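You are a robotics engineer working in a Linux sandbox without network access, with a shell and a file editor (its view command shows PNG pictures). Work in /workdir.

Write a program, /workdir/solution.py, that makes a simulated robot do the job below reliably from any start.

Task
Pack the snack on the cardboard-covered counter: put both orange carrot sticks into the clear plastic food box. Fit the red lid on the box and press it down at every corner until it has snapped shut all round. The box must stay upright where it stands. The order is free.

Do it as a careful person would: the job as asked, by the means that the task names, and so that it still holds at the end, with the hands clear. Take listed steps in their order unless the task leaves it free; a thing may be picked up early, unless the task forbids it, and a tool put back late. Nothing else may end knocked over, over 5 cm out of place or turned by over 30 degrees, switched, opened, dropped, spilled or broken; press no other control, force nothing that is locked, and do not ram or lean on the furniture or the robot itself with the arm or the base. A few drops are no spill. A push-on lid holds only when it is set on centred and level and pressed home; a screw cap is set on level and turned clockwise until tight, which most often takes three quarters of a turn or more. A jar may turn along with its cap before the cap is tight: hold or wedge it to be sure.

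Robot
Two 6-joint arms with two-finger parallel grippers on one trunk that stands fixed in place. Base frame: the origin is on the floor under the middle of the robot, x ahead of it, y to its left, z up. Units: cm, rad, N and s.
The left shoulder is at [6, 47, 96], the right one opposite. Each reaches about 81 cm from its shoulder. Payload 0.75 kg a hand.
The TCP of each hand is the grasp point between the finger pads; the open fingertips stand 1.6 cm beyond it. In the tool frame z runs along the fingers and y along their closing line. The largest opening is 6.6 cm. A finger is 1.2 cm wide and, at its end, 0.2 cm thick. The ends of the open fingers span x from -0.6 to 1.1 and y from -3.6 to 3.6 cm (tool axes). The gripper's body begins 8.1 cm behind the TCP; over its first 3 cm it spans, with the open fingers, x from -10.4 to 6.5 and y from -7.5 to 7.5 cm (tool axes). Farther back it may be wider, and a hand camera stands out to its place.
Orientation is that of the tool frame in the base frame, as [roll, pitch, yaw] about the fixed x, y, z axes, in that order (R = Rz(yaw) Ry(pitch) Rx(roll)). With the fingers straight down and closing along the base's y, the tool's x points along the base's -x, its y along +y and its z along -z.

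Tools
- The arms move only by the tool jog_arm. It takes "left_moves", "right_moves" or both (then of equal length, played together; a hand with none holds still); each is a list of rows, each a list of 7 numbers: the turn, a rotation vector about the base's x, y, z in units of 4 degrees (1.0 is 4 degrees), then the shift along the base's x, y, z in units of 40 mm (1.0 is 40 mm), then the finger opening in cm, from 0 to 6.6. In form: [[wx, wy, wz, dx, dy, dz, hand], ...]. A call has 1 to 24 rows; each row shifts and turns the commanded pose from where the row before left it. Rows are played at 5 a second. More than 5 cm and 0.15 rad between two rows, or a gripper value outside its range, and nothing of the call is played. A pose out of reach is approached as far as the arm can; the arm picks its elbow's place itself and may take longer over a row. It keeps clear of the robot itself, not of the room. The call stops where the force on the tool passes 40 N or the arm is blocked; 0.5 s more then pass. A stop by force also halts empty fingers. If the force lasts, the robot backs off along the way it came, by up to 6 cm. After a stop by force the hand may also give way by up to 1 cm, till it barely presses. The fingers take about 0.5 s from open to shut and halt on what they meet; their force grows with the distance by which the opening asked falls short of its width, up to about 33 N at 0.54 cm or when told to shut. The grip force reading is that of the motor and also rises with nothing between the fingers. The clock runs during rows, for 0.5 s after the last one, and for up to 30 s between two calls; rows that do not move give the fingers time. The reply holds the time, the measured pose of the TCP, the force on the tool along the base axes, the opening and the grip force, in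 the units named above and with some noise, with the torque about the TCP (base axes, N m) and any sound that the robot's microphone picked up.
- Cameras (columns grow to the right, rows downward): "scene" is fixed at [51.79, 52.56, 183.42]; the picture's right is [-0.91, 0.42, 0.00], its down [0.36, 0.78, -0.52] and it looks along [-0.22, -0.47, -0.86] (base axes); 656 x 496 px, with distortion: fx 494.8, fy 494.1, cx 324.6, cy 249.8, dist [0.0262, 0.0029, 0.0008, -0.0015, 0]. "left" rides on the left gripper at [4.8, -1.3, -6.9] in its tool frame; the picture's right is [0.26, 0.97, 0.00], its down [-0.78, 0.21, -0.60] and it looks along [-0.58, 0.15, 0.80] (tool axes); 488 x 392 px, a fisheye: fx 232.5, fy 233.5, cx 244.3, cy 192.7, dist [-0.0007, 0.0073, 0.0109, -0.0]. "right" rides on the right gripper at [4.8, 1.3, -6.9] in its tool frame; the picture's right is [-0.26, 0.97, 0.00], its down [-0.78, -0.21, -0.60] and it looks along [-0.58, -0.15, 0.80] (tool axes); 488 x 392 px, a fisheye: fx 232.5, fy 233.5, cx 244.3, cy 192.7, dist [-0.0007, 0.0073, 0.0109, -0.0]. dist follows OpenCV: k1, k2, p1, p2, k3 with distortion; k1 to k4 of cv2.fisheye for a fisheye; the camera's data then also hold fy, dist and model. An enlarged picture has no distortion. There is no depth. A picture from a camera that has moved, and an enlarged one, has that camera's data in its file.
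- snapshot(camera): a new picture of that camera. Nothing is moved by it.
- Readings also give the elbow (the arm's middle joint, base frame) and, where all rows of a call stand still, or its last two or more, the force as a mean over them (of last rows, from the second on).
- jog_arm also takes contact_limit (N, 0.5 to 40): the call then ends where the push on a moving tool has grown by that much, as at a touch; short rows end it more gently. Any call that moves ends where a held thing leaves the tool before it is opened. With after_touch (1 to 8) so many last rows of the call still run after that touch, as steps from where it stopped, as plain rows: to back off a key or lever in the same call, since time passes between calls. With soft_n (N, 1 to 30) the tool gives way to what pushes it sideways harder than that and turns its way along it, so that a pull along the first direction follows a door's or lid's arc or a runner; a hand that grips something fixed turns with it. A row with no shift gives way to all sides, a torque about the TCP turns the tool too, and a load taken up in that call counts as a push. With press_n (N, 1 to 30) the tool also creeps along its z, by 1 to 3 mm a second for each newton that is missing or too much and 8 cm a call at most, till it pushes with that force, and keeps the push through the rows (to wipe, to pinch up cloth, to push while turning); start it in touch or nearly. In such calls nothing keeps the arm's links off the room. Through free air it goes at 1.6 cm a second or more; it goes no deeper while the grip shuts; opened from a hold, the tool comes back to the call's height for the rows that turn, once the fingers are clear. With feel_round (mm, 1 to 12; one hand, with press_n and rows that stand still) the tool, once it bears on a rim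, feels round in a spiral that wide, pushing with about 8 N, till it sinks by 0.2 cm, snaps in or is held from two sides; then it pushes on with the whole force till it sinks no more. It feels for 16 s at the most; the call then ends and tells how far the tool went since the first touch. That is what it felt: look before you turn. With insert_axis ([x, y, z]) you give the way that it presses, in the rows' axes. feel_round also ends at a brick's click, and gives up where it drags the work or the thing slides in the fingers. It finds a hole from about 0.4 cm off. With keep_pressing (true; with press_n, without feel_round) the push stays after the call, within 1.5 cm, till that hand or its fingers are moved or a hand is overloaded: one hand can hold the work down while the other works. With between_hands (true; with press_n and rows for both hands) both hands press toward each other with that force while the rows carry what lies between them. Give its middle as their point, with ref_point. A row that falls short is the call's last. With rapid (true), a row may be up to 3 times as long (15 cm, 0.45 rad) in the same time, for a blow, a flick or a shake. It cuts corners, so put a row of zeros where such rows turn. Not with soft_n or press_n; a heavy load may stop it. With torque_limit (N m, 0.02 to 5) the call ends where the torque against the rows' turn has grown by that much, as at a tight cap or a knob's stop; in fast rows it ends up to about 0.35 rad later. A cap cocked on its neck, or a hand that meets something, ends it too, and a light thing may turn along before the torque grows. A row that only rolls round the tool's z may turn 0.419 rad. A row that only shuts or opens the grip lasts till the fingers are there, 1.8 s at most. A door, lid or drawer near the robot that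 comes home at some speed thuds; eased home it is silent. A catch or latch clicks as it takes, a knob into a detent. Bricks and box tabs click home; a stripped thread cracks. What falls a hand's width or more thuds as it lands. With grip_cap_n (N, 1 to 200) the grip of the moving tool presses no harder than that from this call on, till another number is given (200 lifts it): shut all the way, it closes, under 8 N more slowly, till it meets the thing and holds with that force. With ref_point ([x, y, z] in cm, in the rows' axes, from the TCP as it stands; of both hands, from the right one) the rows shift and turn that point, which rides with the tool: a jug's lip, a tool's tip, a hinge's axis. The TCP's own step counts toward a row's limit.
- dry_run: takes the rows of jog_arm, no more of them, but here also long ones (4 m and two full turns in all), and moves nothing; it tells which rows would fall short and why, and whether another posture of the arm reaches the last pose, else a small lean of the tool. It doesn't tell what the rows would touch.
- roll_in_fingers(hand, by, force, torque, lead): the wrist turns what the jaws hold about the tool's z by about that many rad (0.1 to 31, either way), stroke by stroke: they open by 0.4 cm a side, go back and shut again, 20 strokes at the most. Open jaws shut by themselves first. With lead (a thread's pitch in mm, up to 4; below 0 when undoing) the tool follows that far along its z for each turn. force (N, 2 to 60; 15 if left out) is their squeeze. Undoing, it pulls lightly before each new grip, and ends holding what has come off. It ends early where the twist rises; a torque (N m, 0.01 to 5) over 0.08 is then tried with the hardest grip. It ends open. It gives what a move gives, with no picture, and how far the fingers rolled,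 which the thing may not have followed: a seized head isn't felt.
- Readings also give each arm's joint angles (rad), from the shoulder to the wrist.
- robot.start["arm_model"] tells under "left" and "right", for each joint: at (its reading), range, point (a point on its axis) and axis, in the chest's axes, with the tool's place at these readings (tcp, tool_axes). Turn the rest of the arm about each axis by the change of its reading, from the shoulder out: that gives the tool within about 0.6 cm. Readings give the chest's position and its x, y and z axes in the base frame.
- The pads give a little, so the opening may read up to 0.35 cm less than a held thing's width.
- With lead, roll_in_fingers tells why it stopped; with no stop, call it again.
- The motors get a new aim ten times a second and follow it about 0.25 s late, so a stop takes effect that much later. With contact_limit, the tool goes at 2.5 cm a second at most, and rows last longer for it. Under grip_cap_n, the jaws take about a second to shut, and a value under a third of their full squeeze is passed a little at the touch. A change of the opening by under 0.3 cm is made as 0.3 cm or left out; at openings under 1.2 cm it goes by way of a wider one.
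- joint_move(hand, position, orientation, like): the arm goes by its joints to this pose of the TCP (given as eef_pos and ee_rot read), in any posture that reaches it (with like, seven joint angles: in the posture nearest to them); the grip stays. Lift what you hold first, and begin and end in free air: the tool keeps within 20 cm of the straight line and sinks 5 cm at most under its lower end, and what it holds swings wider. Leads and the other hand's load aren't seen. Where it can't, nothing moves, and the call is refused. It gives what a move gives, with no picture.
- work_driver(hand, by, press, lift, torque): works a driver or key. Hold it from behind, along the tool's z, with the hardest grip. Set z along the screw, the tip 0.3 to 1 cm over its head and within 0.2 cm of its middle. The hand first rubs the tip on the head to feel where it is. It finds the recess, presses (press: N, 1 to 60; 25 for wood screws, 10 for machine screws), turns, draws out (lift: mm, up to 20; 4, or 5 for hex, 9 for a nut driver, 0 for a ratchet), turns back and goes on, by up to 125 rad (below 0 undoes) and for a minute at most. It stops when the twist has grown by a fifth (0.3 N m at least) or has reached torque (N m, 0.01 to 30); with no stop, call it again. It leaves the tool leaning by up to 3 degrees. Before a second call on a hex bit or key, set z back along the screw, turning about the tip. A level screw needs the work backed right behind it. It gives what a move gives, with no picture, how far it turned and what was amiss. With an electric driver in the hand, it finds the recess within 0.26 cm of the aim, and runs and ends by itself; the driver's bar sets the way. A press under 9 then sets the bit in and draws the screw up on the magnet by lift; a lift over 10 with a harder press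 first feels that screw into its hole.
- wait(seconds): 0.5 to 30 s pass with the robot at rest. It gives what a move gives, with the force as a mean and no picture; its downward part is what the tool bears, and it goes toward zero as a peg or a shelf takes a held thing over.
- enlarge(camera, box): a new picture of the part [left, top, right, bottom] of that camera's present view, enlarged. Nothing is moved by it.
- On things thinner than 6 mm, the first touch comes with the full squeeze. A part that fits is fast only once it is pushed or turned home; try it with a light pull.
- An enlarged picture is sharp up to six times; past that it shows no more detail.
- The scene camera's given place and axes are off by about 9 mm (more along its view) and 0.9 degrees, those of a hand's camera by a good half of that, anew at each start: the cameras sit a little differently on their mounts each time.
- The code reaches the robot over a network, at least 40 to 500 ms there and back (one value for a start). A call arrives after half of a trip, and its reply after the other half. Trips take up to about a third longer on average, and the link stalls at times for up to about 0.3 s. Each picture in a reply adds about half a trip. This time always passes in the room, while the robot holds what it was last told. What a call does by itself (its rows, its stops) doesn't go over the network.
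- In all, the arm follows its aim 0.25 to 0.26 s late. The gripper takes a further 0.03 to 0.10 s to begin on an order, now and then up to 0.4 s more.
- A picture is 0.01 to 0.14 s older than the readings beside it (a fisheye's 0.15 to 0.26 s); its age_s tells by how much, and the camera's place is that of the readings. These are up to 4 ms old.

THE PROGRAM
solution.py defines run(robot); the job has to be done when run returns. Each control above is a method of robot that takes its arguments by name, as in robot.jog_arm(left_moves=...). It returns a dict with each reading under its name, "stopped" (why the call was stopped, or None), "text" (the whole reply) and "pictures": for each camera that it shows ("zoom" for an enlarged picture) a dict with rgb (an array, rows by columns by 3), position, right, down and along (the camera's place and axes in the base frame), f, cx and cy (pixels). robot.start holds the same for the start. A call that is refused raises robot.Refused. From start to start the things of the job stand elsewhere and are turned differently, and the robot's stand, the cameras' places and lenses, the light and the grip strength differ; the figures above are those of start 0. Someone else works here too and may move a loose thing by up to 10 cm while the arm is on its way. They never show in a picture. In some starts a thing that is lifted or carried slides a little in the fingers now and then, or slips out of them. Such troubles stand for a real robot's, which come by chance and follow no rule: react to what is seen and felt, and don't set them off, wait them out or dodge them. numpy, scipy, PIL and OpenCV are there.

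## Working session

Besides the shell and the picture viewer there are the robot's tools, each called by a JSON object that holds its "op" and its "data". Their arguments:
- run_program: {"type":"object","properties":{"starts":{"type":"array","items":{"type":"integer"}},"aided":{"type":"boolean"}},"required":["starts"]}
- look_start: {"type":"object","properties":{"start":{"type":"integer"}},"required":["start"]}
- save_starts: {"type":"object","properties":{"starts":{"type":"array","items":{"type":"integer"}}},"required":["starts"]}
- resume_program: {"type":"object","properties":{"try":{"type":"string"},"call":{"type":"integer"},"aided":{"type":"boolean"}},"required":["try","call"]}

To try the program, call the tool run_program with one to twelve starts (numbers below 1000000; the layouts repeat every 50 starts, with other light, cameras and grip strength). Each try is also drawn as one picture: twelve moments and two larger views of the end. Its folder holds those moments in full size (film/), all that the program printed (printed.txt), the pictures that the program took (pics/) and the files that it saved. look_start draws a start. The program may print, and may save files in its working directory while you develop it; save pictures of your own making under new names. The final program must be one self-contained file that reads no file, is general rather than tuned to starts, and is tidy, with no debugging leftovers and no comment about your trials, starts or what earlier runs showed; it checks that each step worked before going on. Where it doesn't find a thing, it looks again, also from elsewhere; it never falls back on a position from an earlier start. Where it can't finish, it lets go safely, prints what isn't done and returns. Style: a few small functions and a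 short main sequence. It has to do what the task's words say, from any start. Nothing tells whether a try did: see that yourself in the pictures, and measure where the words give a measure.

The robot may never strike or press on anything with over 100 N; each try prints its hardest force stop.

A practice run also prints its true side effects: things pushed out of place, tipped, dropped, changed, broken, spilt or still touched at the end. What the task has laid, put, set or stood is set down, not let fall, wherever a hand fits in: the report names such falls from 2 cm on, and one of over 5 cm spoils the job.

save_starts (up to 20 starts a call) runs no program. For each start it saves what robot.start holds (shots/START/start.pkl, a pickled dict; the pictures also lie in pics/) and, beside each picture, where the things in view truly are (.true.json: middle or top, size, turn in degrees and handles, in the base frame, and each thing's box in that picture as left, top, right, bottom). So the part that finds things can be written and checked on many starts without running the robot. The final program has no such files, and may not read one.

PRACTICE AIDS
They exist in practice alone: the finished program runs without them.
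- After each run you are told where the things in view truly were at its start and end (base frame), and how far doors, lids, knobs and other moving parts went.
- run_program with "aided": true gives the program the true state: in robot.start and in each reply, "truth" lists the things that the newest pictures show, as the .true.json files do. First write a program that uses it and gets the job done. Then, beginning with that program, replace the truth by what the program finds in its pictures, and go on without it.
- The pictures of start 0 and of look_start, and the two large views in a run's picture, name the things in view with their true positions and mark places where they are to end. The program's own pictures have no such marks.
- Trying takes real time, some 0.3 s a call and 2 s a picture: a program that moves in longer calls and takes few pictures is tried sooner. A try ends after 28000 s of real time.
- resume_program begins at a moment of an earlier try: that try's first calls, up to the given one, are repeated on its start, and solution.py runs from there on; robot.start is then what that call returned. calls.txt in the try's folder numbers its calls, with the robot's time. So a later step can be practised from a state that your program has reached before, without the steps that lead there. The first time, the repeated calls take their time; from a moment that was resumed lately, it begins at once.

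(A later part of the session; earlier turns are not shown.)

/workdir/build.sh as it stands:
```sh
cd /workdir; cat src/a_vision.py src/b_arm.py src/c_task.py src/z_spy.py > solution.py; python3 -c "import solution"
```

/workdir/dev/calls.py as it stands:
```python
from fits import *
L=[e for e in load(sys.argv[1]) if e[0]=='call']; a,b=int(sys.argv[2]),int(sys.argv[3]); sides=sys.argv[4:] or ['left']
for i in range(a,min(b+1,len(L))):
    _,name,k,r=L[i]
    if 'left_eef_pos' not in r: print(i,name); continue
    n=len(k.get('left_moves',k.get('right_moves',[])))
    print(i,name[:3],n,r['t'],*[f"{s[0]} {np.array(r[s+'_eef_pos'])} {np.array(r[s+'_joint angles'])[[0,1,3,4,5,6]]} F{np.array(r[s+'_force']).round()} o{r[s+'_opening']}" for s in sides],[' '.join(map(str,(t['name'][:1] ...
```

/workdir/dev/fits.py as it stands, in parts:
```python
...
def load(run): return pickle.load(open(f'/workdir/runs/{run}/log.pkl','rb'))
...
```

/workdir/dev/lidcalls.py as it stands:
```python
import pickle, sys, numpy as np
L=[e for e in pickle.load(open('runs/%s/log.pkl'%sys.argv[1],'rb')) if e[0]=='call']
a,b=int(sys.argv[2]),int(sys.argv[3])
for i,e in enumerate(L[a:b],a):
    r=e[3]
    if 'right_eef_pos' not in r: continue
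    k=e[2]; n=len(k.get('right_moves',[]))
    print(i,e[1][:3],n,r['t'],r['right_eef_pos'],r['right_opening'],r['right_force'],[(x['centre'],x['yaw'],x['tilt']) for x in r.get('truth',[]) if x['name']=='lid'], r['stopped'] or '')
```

{"op": "resume_program", "data": {"try": "037_start102", "call": 33, "aided": true}}

```text
start 102: the program ran to its end; ended at 296 s after 112 calls; force stops 0; side effects: none; picture: runs/041_start102/film.png
truly, at the start (base frame, cm): carrot stick middle [47.3, 23.0, 92.0], turned -162.0 degrees; food box middle [47.1, -8.4, 94.5], turned 79.0 degrees; carrot stick middle [32.9, 23.6, 92.0], turned 142.0 degrees; lid middle [36.0, -27.0, 93.3], turned -90.0 degrees; battery pack middle [56.9, 1.0, 94.1], turned -90.0 degrees; outer right hinge screw middle [59.7, 13.6, 94.6], slid to 0.0 (shut 0.0, open 1.2); inner right hinge screw middle [59.7, 18.4, 94.6], slid to 0.0 (shut 0.0, open 1.2); right door hinge middle [61.8, 16.0, 93.8], slid to -0.0 (shut 0.0, open 0.8)
truly, at the end (base frame, cm): carrot stick middle [47.3, 23.0, 92.0], turned -162.0 degrees; food box middle [44.9, -7.4, 94.5], turned 85.0 degrees; carrot stick middle [32.9, 23.6, 92.0], turned 142.0 degrees; countertop sample middle [43.0, -68.5, 94.5], turned -90.0 degrees; countertop sample middle [42.9, -68.6, 92.5], turned -93.0 degrees
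truly, parts that move: outer right hinge screw slides from 0 (shut) to 12 (open) mm: 0 at the start, 0 to 0 on the way, 0 at the end; inner right hinge screw slides from 0 (shut) to 12 (open) mm: 0 at the start, 0 to 0 on the way, 0 at the end; right door hinge slides from 0 (shut) to 8 (open) mm: -0 at the start, -0 to -0 on the way, -0 at the end; cordless driver trigger slides from 0 (shut) to 8 (open) mm: -0 at the start, -0 to -0 on the way, -0 at the end; driver direction switch turns from 0 (shut) to 50 (open) degrees: 0 at the start, 0 to 0 on the way, 0 at the end; driver bit turns from 0 (shut) to 360 (open) degrees: -0 at the start, -0 to -0 on the way, -0 at the end; left door hinge slides from 0 (shut) to 8 (open) mm: -0 at the start, -0 to -0 on the way, -0 at the end; distance meter measure button slides from 0 (shut) to 3 (open) mm: -0 at the start, -0 to -0 on the way, -0 at the end
! the lid lay on its back 38 164.4
! snapped True true [-0.   0.   0.7] -1 tilt 0
```

```bash
cd /workdir; python3 dev/lidcalls.py 041_start102 22 42; grep -v sight runs/041_start102/out.txt | cut -c1-160 | head -30
```

```text
22 jog 2 125.7 [41.3, -17.3, 94.55] 3.21 [1.3, 2.4, 6.3] [([42.3, -26.6, 92.3], -90.0, 180)] 
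23 jog 2 127.0 [41.37, -17.37, 94.36] 3.21 [-0.2, 2.0, 5.5] [([42.3, -26.6, 92.3], -90.0, 180)] 
24 jog 3 128.8 [41.34, -17.42, 94.23] 0.24 [-3.0, -4.3, 4.0] [([42.3, -26.5, 92.3], -90.0, 180)] 
25 jog 4 130.6 [41.43, -17.52, 97.58] 0.24 [-0.1, -1.3, -9.0] [([42.3, -26.5, 95.5], -90.0, 179)] 
26 jog 4 132.4 [41.51, -17.41, 104.07] 0.24 [1.2, -1.2, -9.0] [([42.4, -26.3, 102.0], -90.0, 179)] 
27 jog 24 138.3 [43.42, -36.97, 111.53] 0.21 [10.8, 6.3, 6.7] [([44.2, -29.3, 107.9], 98.0, 92)] 
28 jog 6 140.4 [42.41, -39.64, 99.87] 0.21 [0.7, 0.4, 4.5] [([45.4, -32.1, 98.3], 83.0, 97)] 
29 jog 3 142.0 [42.29, -39.26, 98.7] 0.21 [1.0, 2.9, 4.3] [([45.0, -31.6, 97.3], 86.0, 95)] 
30 jog 2 143.4 [42.2, -39.33, 98.46] 0.21 [-8.3, -2.8, -0.3] [([44.9, -31.7, 97.0], 86.0, 95)] 
31 jog 2 144.8 [42.32, -39.61, 98.59] 0.21 [0.7, -0.7, -5.3] [([45.1, -32.0, 97.1], 85.0, 96)] 
32 jog 2 146.1 [42.37, -39.48, 98.91] 0.21 [2.2, -2.3, -6.2] [([45.2, -31.9, 97.5], 85.0, 95)] 
33 jog 12 149.5 [42.74, -39.28, 97.78] 0.21 [0.8, -1.9, 8.0] [([45.6, -31.7, 96.7], 85.0, 92)] 
34 jog 3 151.3 [42.67, -39.3, 97.43] 3.63 [2.6, -0.3, 4.7] [([45.4, -31.4, 96.4], 85.0, 90)] 
35 jog 7 153.7 [38.55, -39.36, 100.17] 3.63 [13.4, 3.0, -0.1] [([45.4, -31.4, 96.4], 85.0, 90)] 
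36 jog 3 155.3 [38.49, -39.36, 105.05] 3.63 [1.7, 0.1, -9.3] [([45.4, -31.4, 96.4], 85.0, 90)] 
37 jog 16 159.5 [49.32, -30.99, 107.52] 0.0 [-21.2, -8.3, -11.6] [([45.4, -31.4, 96.4], 85.0, 90)] 
38 jog 20 164.4 [43.48, -31.29, 100.06] 0.0 [17.2, 7.5, 5.0] [([39.4, -30.9, 93.3], 85.0, 0)] 
39 jog 4 166.2 [43.45, -31.02, 104.07] 0.0 [-1.0, -0.5, -9.1] [([39.4, -30.9, 93.3], 85.0, 0)] 
40 jog 10 169.2 [19.95, -46.8, 115.08] 6.6 [3.2, 1.9, -9.1] [([39.4, -30.9, 93.3], 85.0, 0)] 
find lid [ 42.54 -27.61  88.79   0.     0.    93.69] right 4 86.8
  found [  42.12  -26.63   91.07 -179.16    0.15   92.43] [(42.3, -26.6, 92.3, -90.0, 180)] skew [0.56 2.49 0.01]
  flip plan 4 1 -1
  close lid [  42.53  -25.53   91.59 -177.62    1.36   92.46] 0.63 [(42.3, -26.6, 92.3, -90.0, 180)]
  close lid [  42.66  -25.63   91.74 -177.58    0.93   92.65] 0.61 [(42.3, -26.6, 92.3, -90.0, 180)]
  close lid [  42.67  -25.71   91.76 -177.59    0.9    92.72] 0.64 [(42.3, -26.6, 92.3, -90.0, 180)]
  gripped 0.24 94.23 [(42.3, -26.5, 92.3, -90.0, 180)]
! the lid lay on its back 38 164.4
find lid [ 40.12 -31.59  89.92   0.     0.    86.87] right 41 169.2
  found [ 39.49 -30.99  94.22   0.     0.    87.86] [(39.4, -30.9, 93.3, 85.0, 0)] skew [ 0.24  1.42 -0.  ]
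  lid plan 0 0 180 [180, 180] True
  watch [  46.4    -8.57   96.74   -1.12   -0.21 -102.4 ] 0.91
  close lid [ 39.48 -29.64  94.64  -0.21  -1.04 -91.97] 0.90 [(39.4, -30.9, 93.3, 85.0, 0)]
  close lid [ 39.56 -29.73  94.6   -0.43  -0.97 -91.51] 0.84 [(39.4, -30.9, 93.3, 85.0, 0)]
  close lid [ 39.51 -29.81  94.57  -0.59  -1.04 -91.48] 0.85 [(39.4, -30.9, 93.3, 85.0, 0)]
  gripped 1.92 94.44 [(39.7, -30.9, 93.4, 85.0, 2)]
  see [  1.02   0.96   4.66 -18.05   5.83  -1.  ] 0.91 true [-0.89 -0.68  4.5 ] -1 tilt 18 69
  box [-0.02 -0.05  0.   -0.09  0.05 -0.36] 0.79
  goal [  0.6   0.8   4.6 -10.    5.    0. ]
  see [ 0.89  0.82  4.28 -9.79  4.7  -0.3 ] 0.91 true [-0.79 -0.66  4.1 ] 0 tilt 11 74
  goal [  0.6   0.8   3.  -10.    5.    0. ]
  see [  0.36   1.     3.28 -10.06   5.33   0.3 ] 0.91 true [-0.24 -0.86  3.1 ] 1 tilt 11 79
  see [ 0.73  0.87  3.03 -9.84  4.88 -0.19] 0.95 true [-0.57 -0.72  2.9 ] 0 tilt 11 82
  goal [ -0.1   0.8   3.  -10.    5.    0. ]
  see [ -0.18   0.79   3.03 -10.25   4.96   0.01] 0.92 true [-0.09 -0.63  2.8 ] -1 tilt 11 85
  goal [ -0.5   0.8   1.9 -10.    0.    0. ]
  see [-0.43  1.    1.85 -9.97  0.04 -0.61] 0.90 true [ 0.04 -0.81  1.7 ] -1 tilt 10 88
  goal [-0.45 -0.3   1.78 -9.5   0.    0.  ]
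  see [-0.48 -0.39  1.75 -9.58  0.04  0.11] 0.90 true [ 0.05 -0.3   1.5 ] -2 tilt 9 91
  see [-0.56 -2.36  1.07 -0.17  0.26  5.2 ] 0.99 true [-0.   0.   0.9] -1 tilt 0 94
```

```bash
cd /workdir; python3 dev/calls.py 041_start102 86 100 right | cut -c1-230; grep -v sight runs/041_start102/out.txt | cut -c1-160 | tail -12
```

```text
86 jog 5 248.2 r [ 43.13  -6.04 100.11] [ 1.11  0.49  1.32 -0.95  1.19 -0.01] F[ -7. -20.  -3.] o1.89 ['f 47.2 -8.0 94.5 80 0', 'l 48.0 -8.2 98.4 79 10'] 
87 jog 2 249.6 r [ 43.12  -6.   100.06] [ 1.11  0.5   1.32 -0.95  1.19 -0.01] F[-2. -4.  3.] o1.89 ['f 47.2 -8.0 94.5 80 0', 'l 48.0 -8.1 98.4 79 10'] 
88 enlarge
89 jog 3 251.9 r [42.06 -5.67 99.9 ] [ 1.14  0.48  1.35 -0.98  1.19  0.02] F[11. 19.  1.] o1.89 ['f 46.7 -7.7 94.7 81 2', 'l 47.0 -7.7 98.3 79 9'] 
90 jog 2 253.2 r [41.75 -5.76 99.9 ] [ 1.14  0.48  1.36 -0.97  1.19  0.02] F[ 9. 19.  1.] o1.89 ['f 46.4 -7.8 94.6 81 1', 'l 46.7 -7.8 98.2 79 9'] 
91 enlarge
92 jog 3 255.7 r [ 41.64  -5.83 100.68] [ 1.14  0.46  1.37 -0.98  1.19  0.03] F[ 7. 17.  6.] o4.23 ['f 45.9 -7.7 95.0 81 9', 'l 46.2 -7.7 98.6 80 1'] 
93 jog 7 258.1 r [ 37.76  -5.4  102.43] [ 1.22  0.42  1.36 -0.95  1.29  0.01] F[ 1.  0. -8.] o4.29 ['f 44.9 -7.4 94.5 85 0', 'l 44.9 -7.4 97.6 84 0'] 
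94 enlarge
95 jog 14 262.7 r [ 37.72  -5.34 102.68] [ 1.22  0.42  1.36 -0.95  1.3   0.01] F[ 1.  2. -7.] o4.29 ['f 44.9 -7.4 94.5 85 0', 'l 44.9 -7.4 97.6 84 0'] 
96 jog 2 264.1 r [ 37.71  -5.34 103.04] [ 1.22  0.42  1.35 -0.94  1.31 -0.  ] F[ 1. -2. -9.] o4.29 ['f 44.9 -7.4 94.5 85 0', 'l 44.9 -7.4 97.6 84 0'] 
97 jog 16 268.3 r [ 38.59 -11.63 114.24] [ 0.84  0.34  0.84 -0.04  1.73  0.06] F[ -6.  -6. -14.] o6.6 ['f 44.9 -7.4 94.5 85 0', 'l 44.9 -7.4 97.6 84 0'] 
98 wai 0 269.8 r [ 38.58 -11.63 114.39] [ 0.84  0.34  0.83 -0.04  1.73  0.06] F[ -6.  -6. -12.] o6.6 ['f 44.9 -7.4 94.5 85 0', 'l 44.9 -7.4 97.6 84 0'] 
99 snapshot
100 jog 6 273.7 r [ 45.19  -7.17 104.38] [ 0.8   0.53  0.89 -0.02  1.42  0.  ] F[-16. -15.  -7.] o0.0 ['f 44.9 -7.4 94.5 85 0', 'l 44.9 -7.4 97.6 84 0'] 
  see [ 0.73  0.87  3.03 -9.84  4.88 -0.19] 0.95 true [-0.57 -0.72  2.9 ] 0 tilt 11 82
  goal [ -0.1   0.8   3.  -10.    5.    0. ]
  see [ -0.18   0.79   3.03 -10.25   4.96   0.01] 0.92 true [-0.09 -0.63  2.8 ] -1 tilt 11 85
  goal [ -0.5   0.8   1.9 -10.    0.    0. ]
  see [-0.43  1.    1.85 -9.97  0.04 -0.61] 0.90 true [ 0.04 -0.81  1.7 ] -1 tilt 10 88
  goal [-0.45 -0.3   1.78 -9.5   0.    0.  ]
  see [-0.48 -0.39  1.75 -9.58  0.04  0.11] 0.90 true [ 0.05 -0.3   1.5 ] -2 tilt 9 91
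  see [-0.56 -2.36  1.07 -0.17  0.26  5.2 ] 0.99 true [-0.   0.   0.9] -1 tilt 0 94
  close lid [ 45.04  -7.23  98.48   0.76  -0.83 -93.62] 0.76 [(44.9, -7.4, 97.6, 84.0, 0)]
   >> 109 288.3 ['heard: snap']
  pressed 0 0 [ -0.05  -0.01  -0.53 179.75  20.23 -40.93] [12.5, 12.1, 17.9] [(44.9, -7.4, 97.4, 84.0, 0)] [(44.9, -7.4, 94.5, 85.0, 0)]
! snapped True true [-0.   0.   0.7] -1 tilt 0
```

```bash
cd /workdir; cat > dev/t65.py <<'E'
import pickle, sys, glob, numpy as np
np.set_printoptions(precision=2, suppress=True, linewidth=200)
for d in sorted(sum([glob.glob('runs/%s_*'%a) for a in sys.argv[1:]],[])):
    L=[e for e in pickle.load(open(d+'/log.pkl','rb')) if e[0]=='call' and 'right_eef_pos' in e[3]]
    def tr(r,n):
        x=[x for x in r.get('truth',[]) if x['name']==n]
        return np.r_[x[0]['centre'],x[0]['yaw'],x[0]['tilt']] if x else np.full(5,np.nan)
    b0=tr(L[0][3],'food box')
    for i,e in enumerate(L):
        m=e[2].get('right_moves')
        if m and abs(m[0][6]-4.3)<1e-6 and L[i-1][3]['right_opening']<2.5:
            a,b,c=L[i-1][3],e[3],L[i+1][3]
            f=[tr(x,'food box') for x in (a,b,c)]; l=tr(a,'lid')
            print(d[5:],'hand',np.subtract(b['right_eef_pos'],a['right_eef_pos']),'Fz',a['right_force'][2],b['right_force'][2],'lidz %.1f'%(l[2]+.9-97.6),'drift %.1f %.1f %.1f'%tuple(np.hypot(*(x-b0)[:2]) for x in f),'tilt',[x[4] for x in f], 'end %.1f'%np.hypot(*(tr(L[-1][3],'food box')-b0)[:2]))
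E
python3 dev/t65.py 025 026 029 037 041
```

```text
025_start0 hand [ 0.04 -0.19  0.09] Fz 2.4 -5.2 lidz 1.5 drift 1.0 1.0 1.0 tilt [np.float64(0.0), np.float64(0.0), np.float64(0.0)] end 1.0
025_start1 hand [-0.08 -0.11  0.07] Fz -0.2 -1.3 lidz 1.6 drift 0.6 0.7 0.7 tilt [np.float64(0.0), np.float64(0.0), np.float64(0.0)] end 0.6
025_start16 hand [ 0.   -0.04 -0.03] Fz -2.6 -4.6 lidz 1.6 drift 0.9 0.9 0.9 tilt [np.float64(0.0), np.float64(0.0), np.float64(0.0)] end 0.9
025_start20 hand [-0.29  0.11  0.71] Fz 4.9 -0.1 lidz 1.5 drift 1.3 1.9 2.1 tilt [np.float64(1.0), np.float64(10.0), np.float64(0.0)] end 2.3
025_start27 hand [-0.14  0.02  0.66] Fz 3.1 1.2 lidz 1.5 drift 0.7 1.2 1.1 tilt [np.float64(1.0), np.float64(9.0), np.float64(0.0)] end 1.0
025_start33 hand [-0.02 -0.02  0.04] Fz 0.5 -2.6 lidz 1.7 drift 0.9 0.9 0.9 tilt [np.float64(0.0), np.float64(0.0), np.float64(0.0)] end 1.0
025_start8 hand [ 0.05 -0.13  0.8 ] Fz 1.2 3.8 lidz 1.6 drift 0.6 1.0 1.4 tilt [np.float64(1.0), np.float64(8.0), np.float64(0.0)] end 1.3
025_start9 hand [-0.03 -0.05  0.08] Fz -1.8 -2.6 lidz 1.5 drift 0.8 0.8 0.8 tilt [np.float64(0.0), np.float64(0.0), np.float64(0.0)] end 0.8
026_start52 hand [ 0.02 -0.06  0.85] Fz -0.3 1.5 lidz 1.6 drift 0.8 1.2 1.3 tilt [np.float64(0.0), np.float64(4.0), np.float64(0.0)] end 1.6
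026_start53 hand [-0.13 -0.02 -0.21] Fz 2.4 -1.6 lidz 1.9 drift 1.0 1.0 1.0 tilt [np.float64(0.0), np.float64(0.0), np.float64(0.0)] end 1.6
026_start53 hand [-0.03 -0.06  0.18] Fz 0.4 0.9 lidz 1.7 drift 1.7 1.7 1.7 tilt [np.float64(0.0), np.float64(0.0), np.float64(0.0)] end 1.6
026_start54 hand [-0.04 -0.04  0.  ] Fz -3.0 1.4 lidz 1.5 drift 0.9 0.9 0.9 tilt [np.float64(0.0), np.float64(0.0), np.float64(0.0)] end 0.4
026_start56 hand [-0.1   0.01  0.55] Fz 4.4 5.4 lidz 1.6 drift 0.3 0.6 1.0 tilt [np.float64(0.0), np.float64(7.0), np.float64(0.0)] end 0.9
026_start63 hand [-0.01 -0.04  0.02] Fz -0.8 -1.0 lidz 1.6 drift 1.3 1.4 1.4 tilt [np.float64(0.0), np.float64(0.0), np.float64(0.0)] end 1.2
026_start64 hand [-0.08 -0.13 -0.05] Fz -2.1 -3.6 lidz 1.5 drift 0.5 0.4 0.4 tilt [np.float64(0.0), np.float64(0.0), np.float64(0.0)] end 0.6
029_start53 hand [-0.02 -0.04  0.07] Fz 2.0 0.2 lidz 1.8 drift 0.8 0.8 0.8 tilt [np.float64(0.0), np.float64(0.0), np.float64(0.0)] end 0.8
029_start57 hand [-0.03  0.    0.11] Fz -0.9 -0.3 lidz 1.9 drift 1.1 1.0 1.0 tilt [np.float64(0.0), np.float64(0.0), np.float64(0.0)] end 0.8
029_start60 hand [0.18 0.01 0.87] Fz 0.9 5.1 lidz 1.5 drift 1.0 1.3 1.7 tilt [np.float64(1.0), np.float64(5.0), np.float64(0.0)] end 4.8
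029_start61 hand [-0.11  0.06  0.04] Fz 2.1 0.0 lidz 1.4 drift 1.4 1.4 1.4 tilt [np.float64(0.0), np.float64(0.0), np.float64(0.0)] end 1.6
029_start62 hand [-0.06 -0.11 -0.08] Fz 0.8 -0.3 lidz 1.5 drift 0.7 0.7 0.7 tilt [np.float64(0.0), np.float64(0.0), np.float64(0.0)] end 1.2
029_start63 hand [-0.1   0.02 -0.02] Fz -3.5 -3.7 lidz 1.8 drift 1.2 1.1 1.1 tilt [np.float64(0.0), np.float64(0.0), np.float64(0.0)] end 19.5
029_start65 hand [-0.27  0.   -0.31] Fz 6.1 2.5 lidz 1.8 drift 0.8 0.8 0.8 tilt [np.float64(1.0), np.float64(0.0), np.float64(0.0)] end 1.3
029_start65 hand [ 0.   -0.01  0.05] Fz 2.5 -1.6 lidz 1.6 drift 1.4 1.4 1.4 tilt [np.float64(0.0), np.float64(0.0), np.float64(0.0)] end 1.3
029_start67 hand [-0.04  0.03  0.06] Fz 4.5 -6.0 lidz 1.9 drift 1.3 1.3 1.3 tilt [np.float64(0.0), np.float64(0.0), np.float64(0.0)] end 1.1
037_start102 hand [-0.13 -0.02  0.45] Fz 2.5 1.5 lidz 1.8 drift 0.9 1.2 1.2 tilt [np.float64(0.0), np.float64(5.0), np.float64(0.0)] end 1.3
037_start103 hand [-0.07  0.08  0.14] Fz 0.9 0.5 lidz 2.1 drift 0.9 0.9 0.9 tilt [np.float64(0.0), np.float64(0.0), np.float64(0.0)] end 1.0
037_start105 hand [ 0.01 -0.1   0.12] Fz -1.4 -6.3 lidz 1.9 drift 0.8 0.8 0.8 tilt [np.float64(0.0), np.float64(0.0), np.float64(0.0)] end 1.4
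037_start107 hand [ 0.03 -0.05  0.14] Fz -1.4 0.0 lidz 1.7 drift 0.9 0.9 0.9 tilt [np.float64(0.0), np.float64(0.0), np.float64(0.0)] end 1.1
037_start113 hand [-0.06 -0.16  0.04] Fz -2.4 -1.8 lidz 1.8 drift 1.0 1.1 1.1 tilt [np.float64(0.0), np.float64(0.0), np.float64(0.0)] end 1.0
037_start115 hand [-0.04  0.01 -0.15] Fz 3.3 1.9 lidz 2.0 drift 1.0 1.1 1.1 tilt [np.float64(0.0), np.float64(0.0), np.float64(0.0)] end 1.7
037_start118 hand [-0.05  0.01  0.66] Fz -2.0 -0.2 lidz 1.5 drift 1.9 2.2 2.7 tilt [np.float64(0.0), np.float64(6.0), np.float64(0.0)] end 2.7
037_start121 hand [-0.05 -0.04  0.08] Fz -0.7 -0.4 lidz 1.8 drift 0.7 0.7 0.7 tilt [np.float64(0.0), np.float64(0.0), np.float64(0.0)] end 1.0
041_start102 hand [-0.11 -0.07  0.78] Fz 1.1 6.0 lidz 1.5 drift 0.9 1.4 2.4 tilt [np.float64(1.0), np.float64(9.0), np.float64(0.0)] end 2.4
```

```bash
cd /workdir; sed -i "s/^MODE = .*/MODE = 'all'/" src/z_spy.py; sh build.sh; timeout 300 python3 dev/fake.py 0 2>&1 | tail -5
```

```text
! sticks seen 0.00 0 6.700000000000003
! sticks seen 1.00 1 44.50000000000006
! sticks seen 2.00 2 75.70000000000036
! end 175 170.49999999999926
 2.6446967124938965
```

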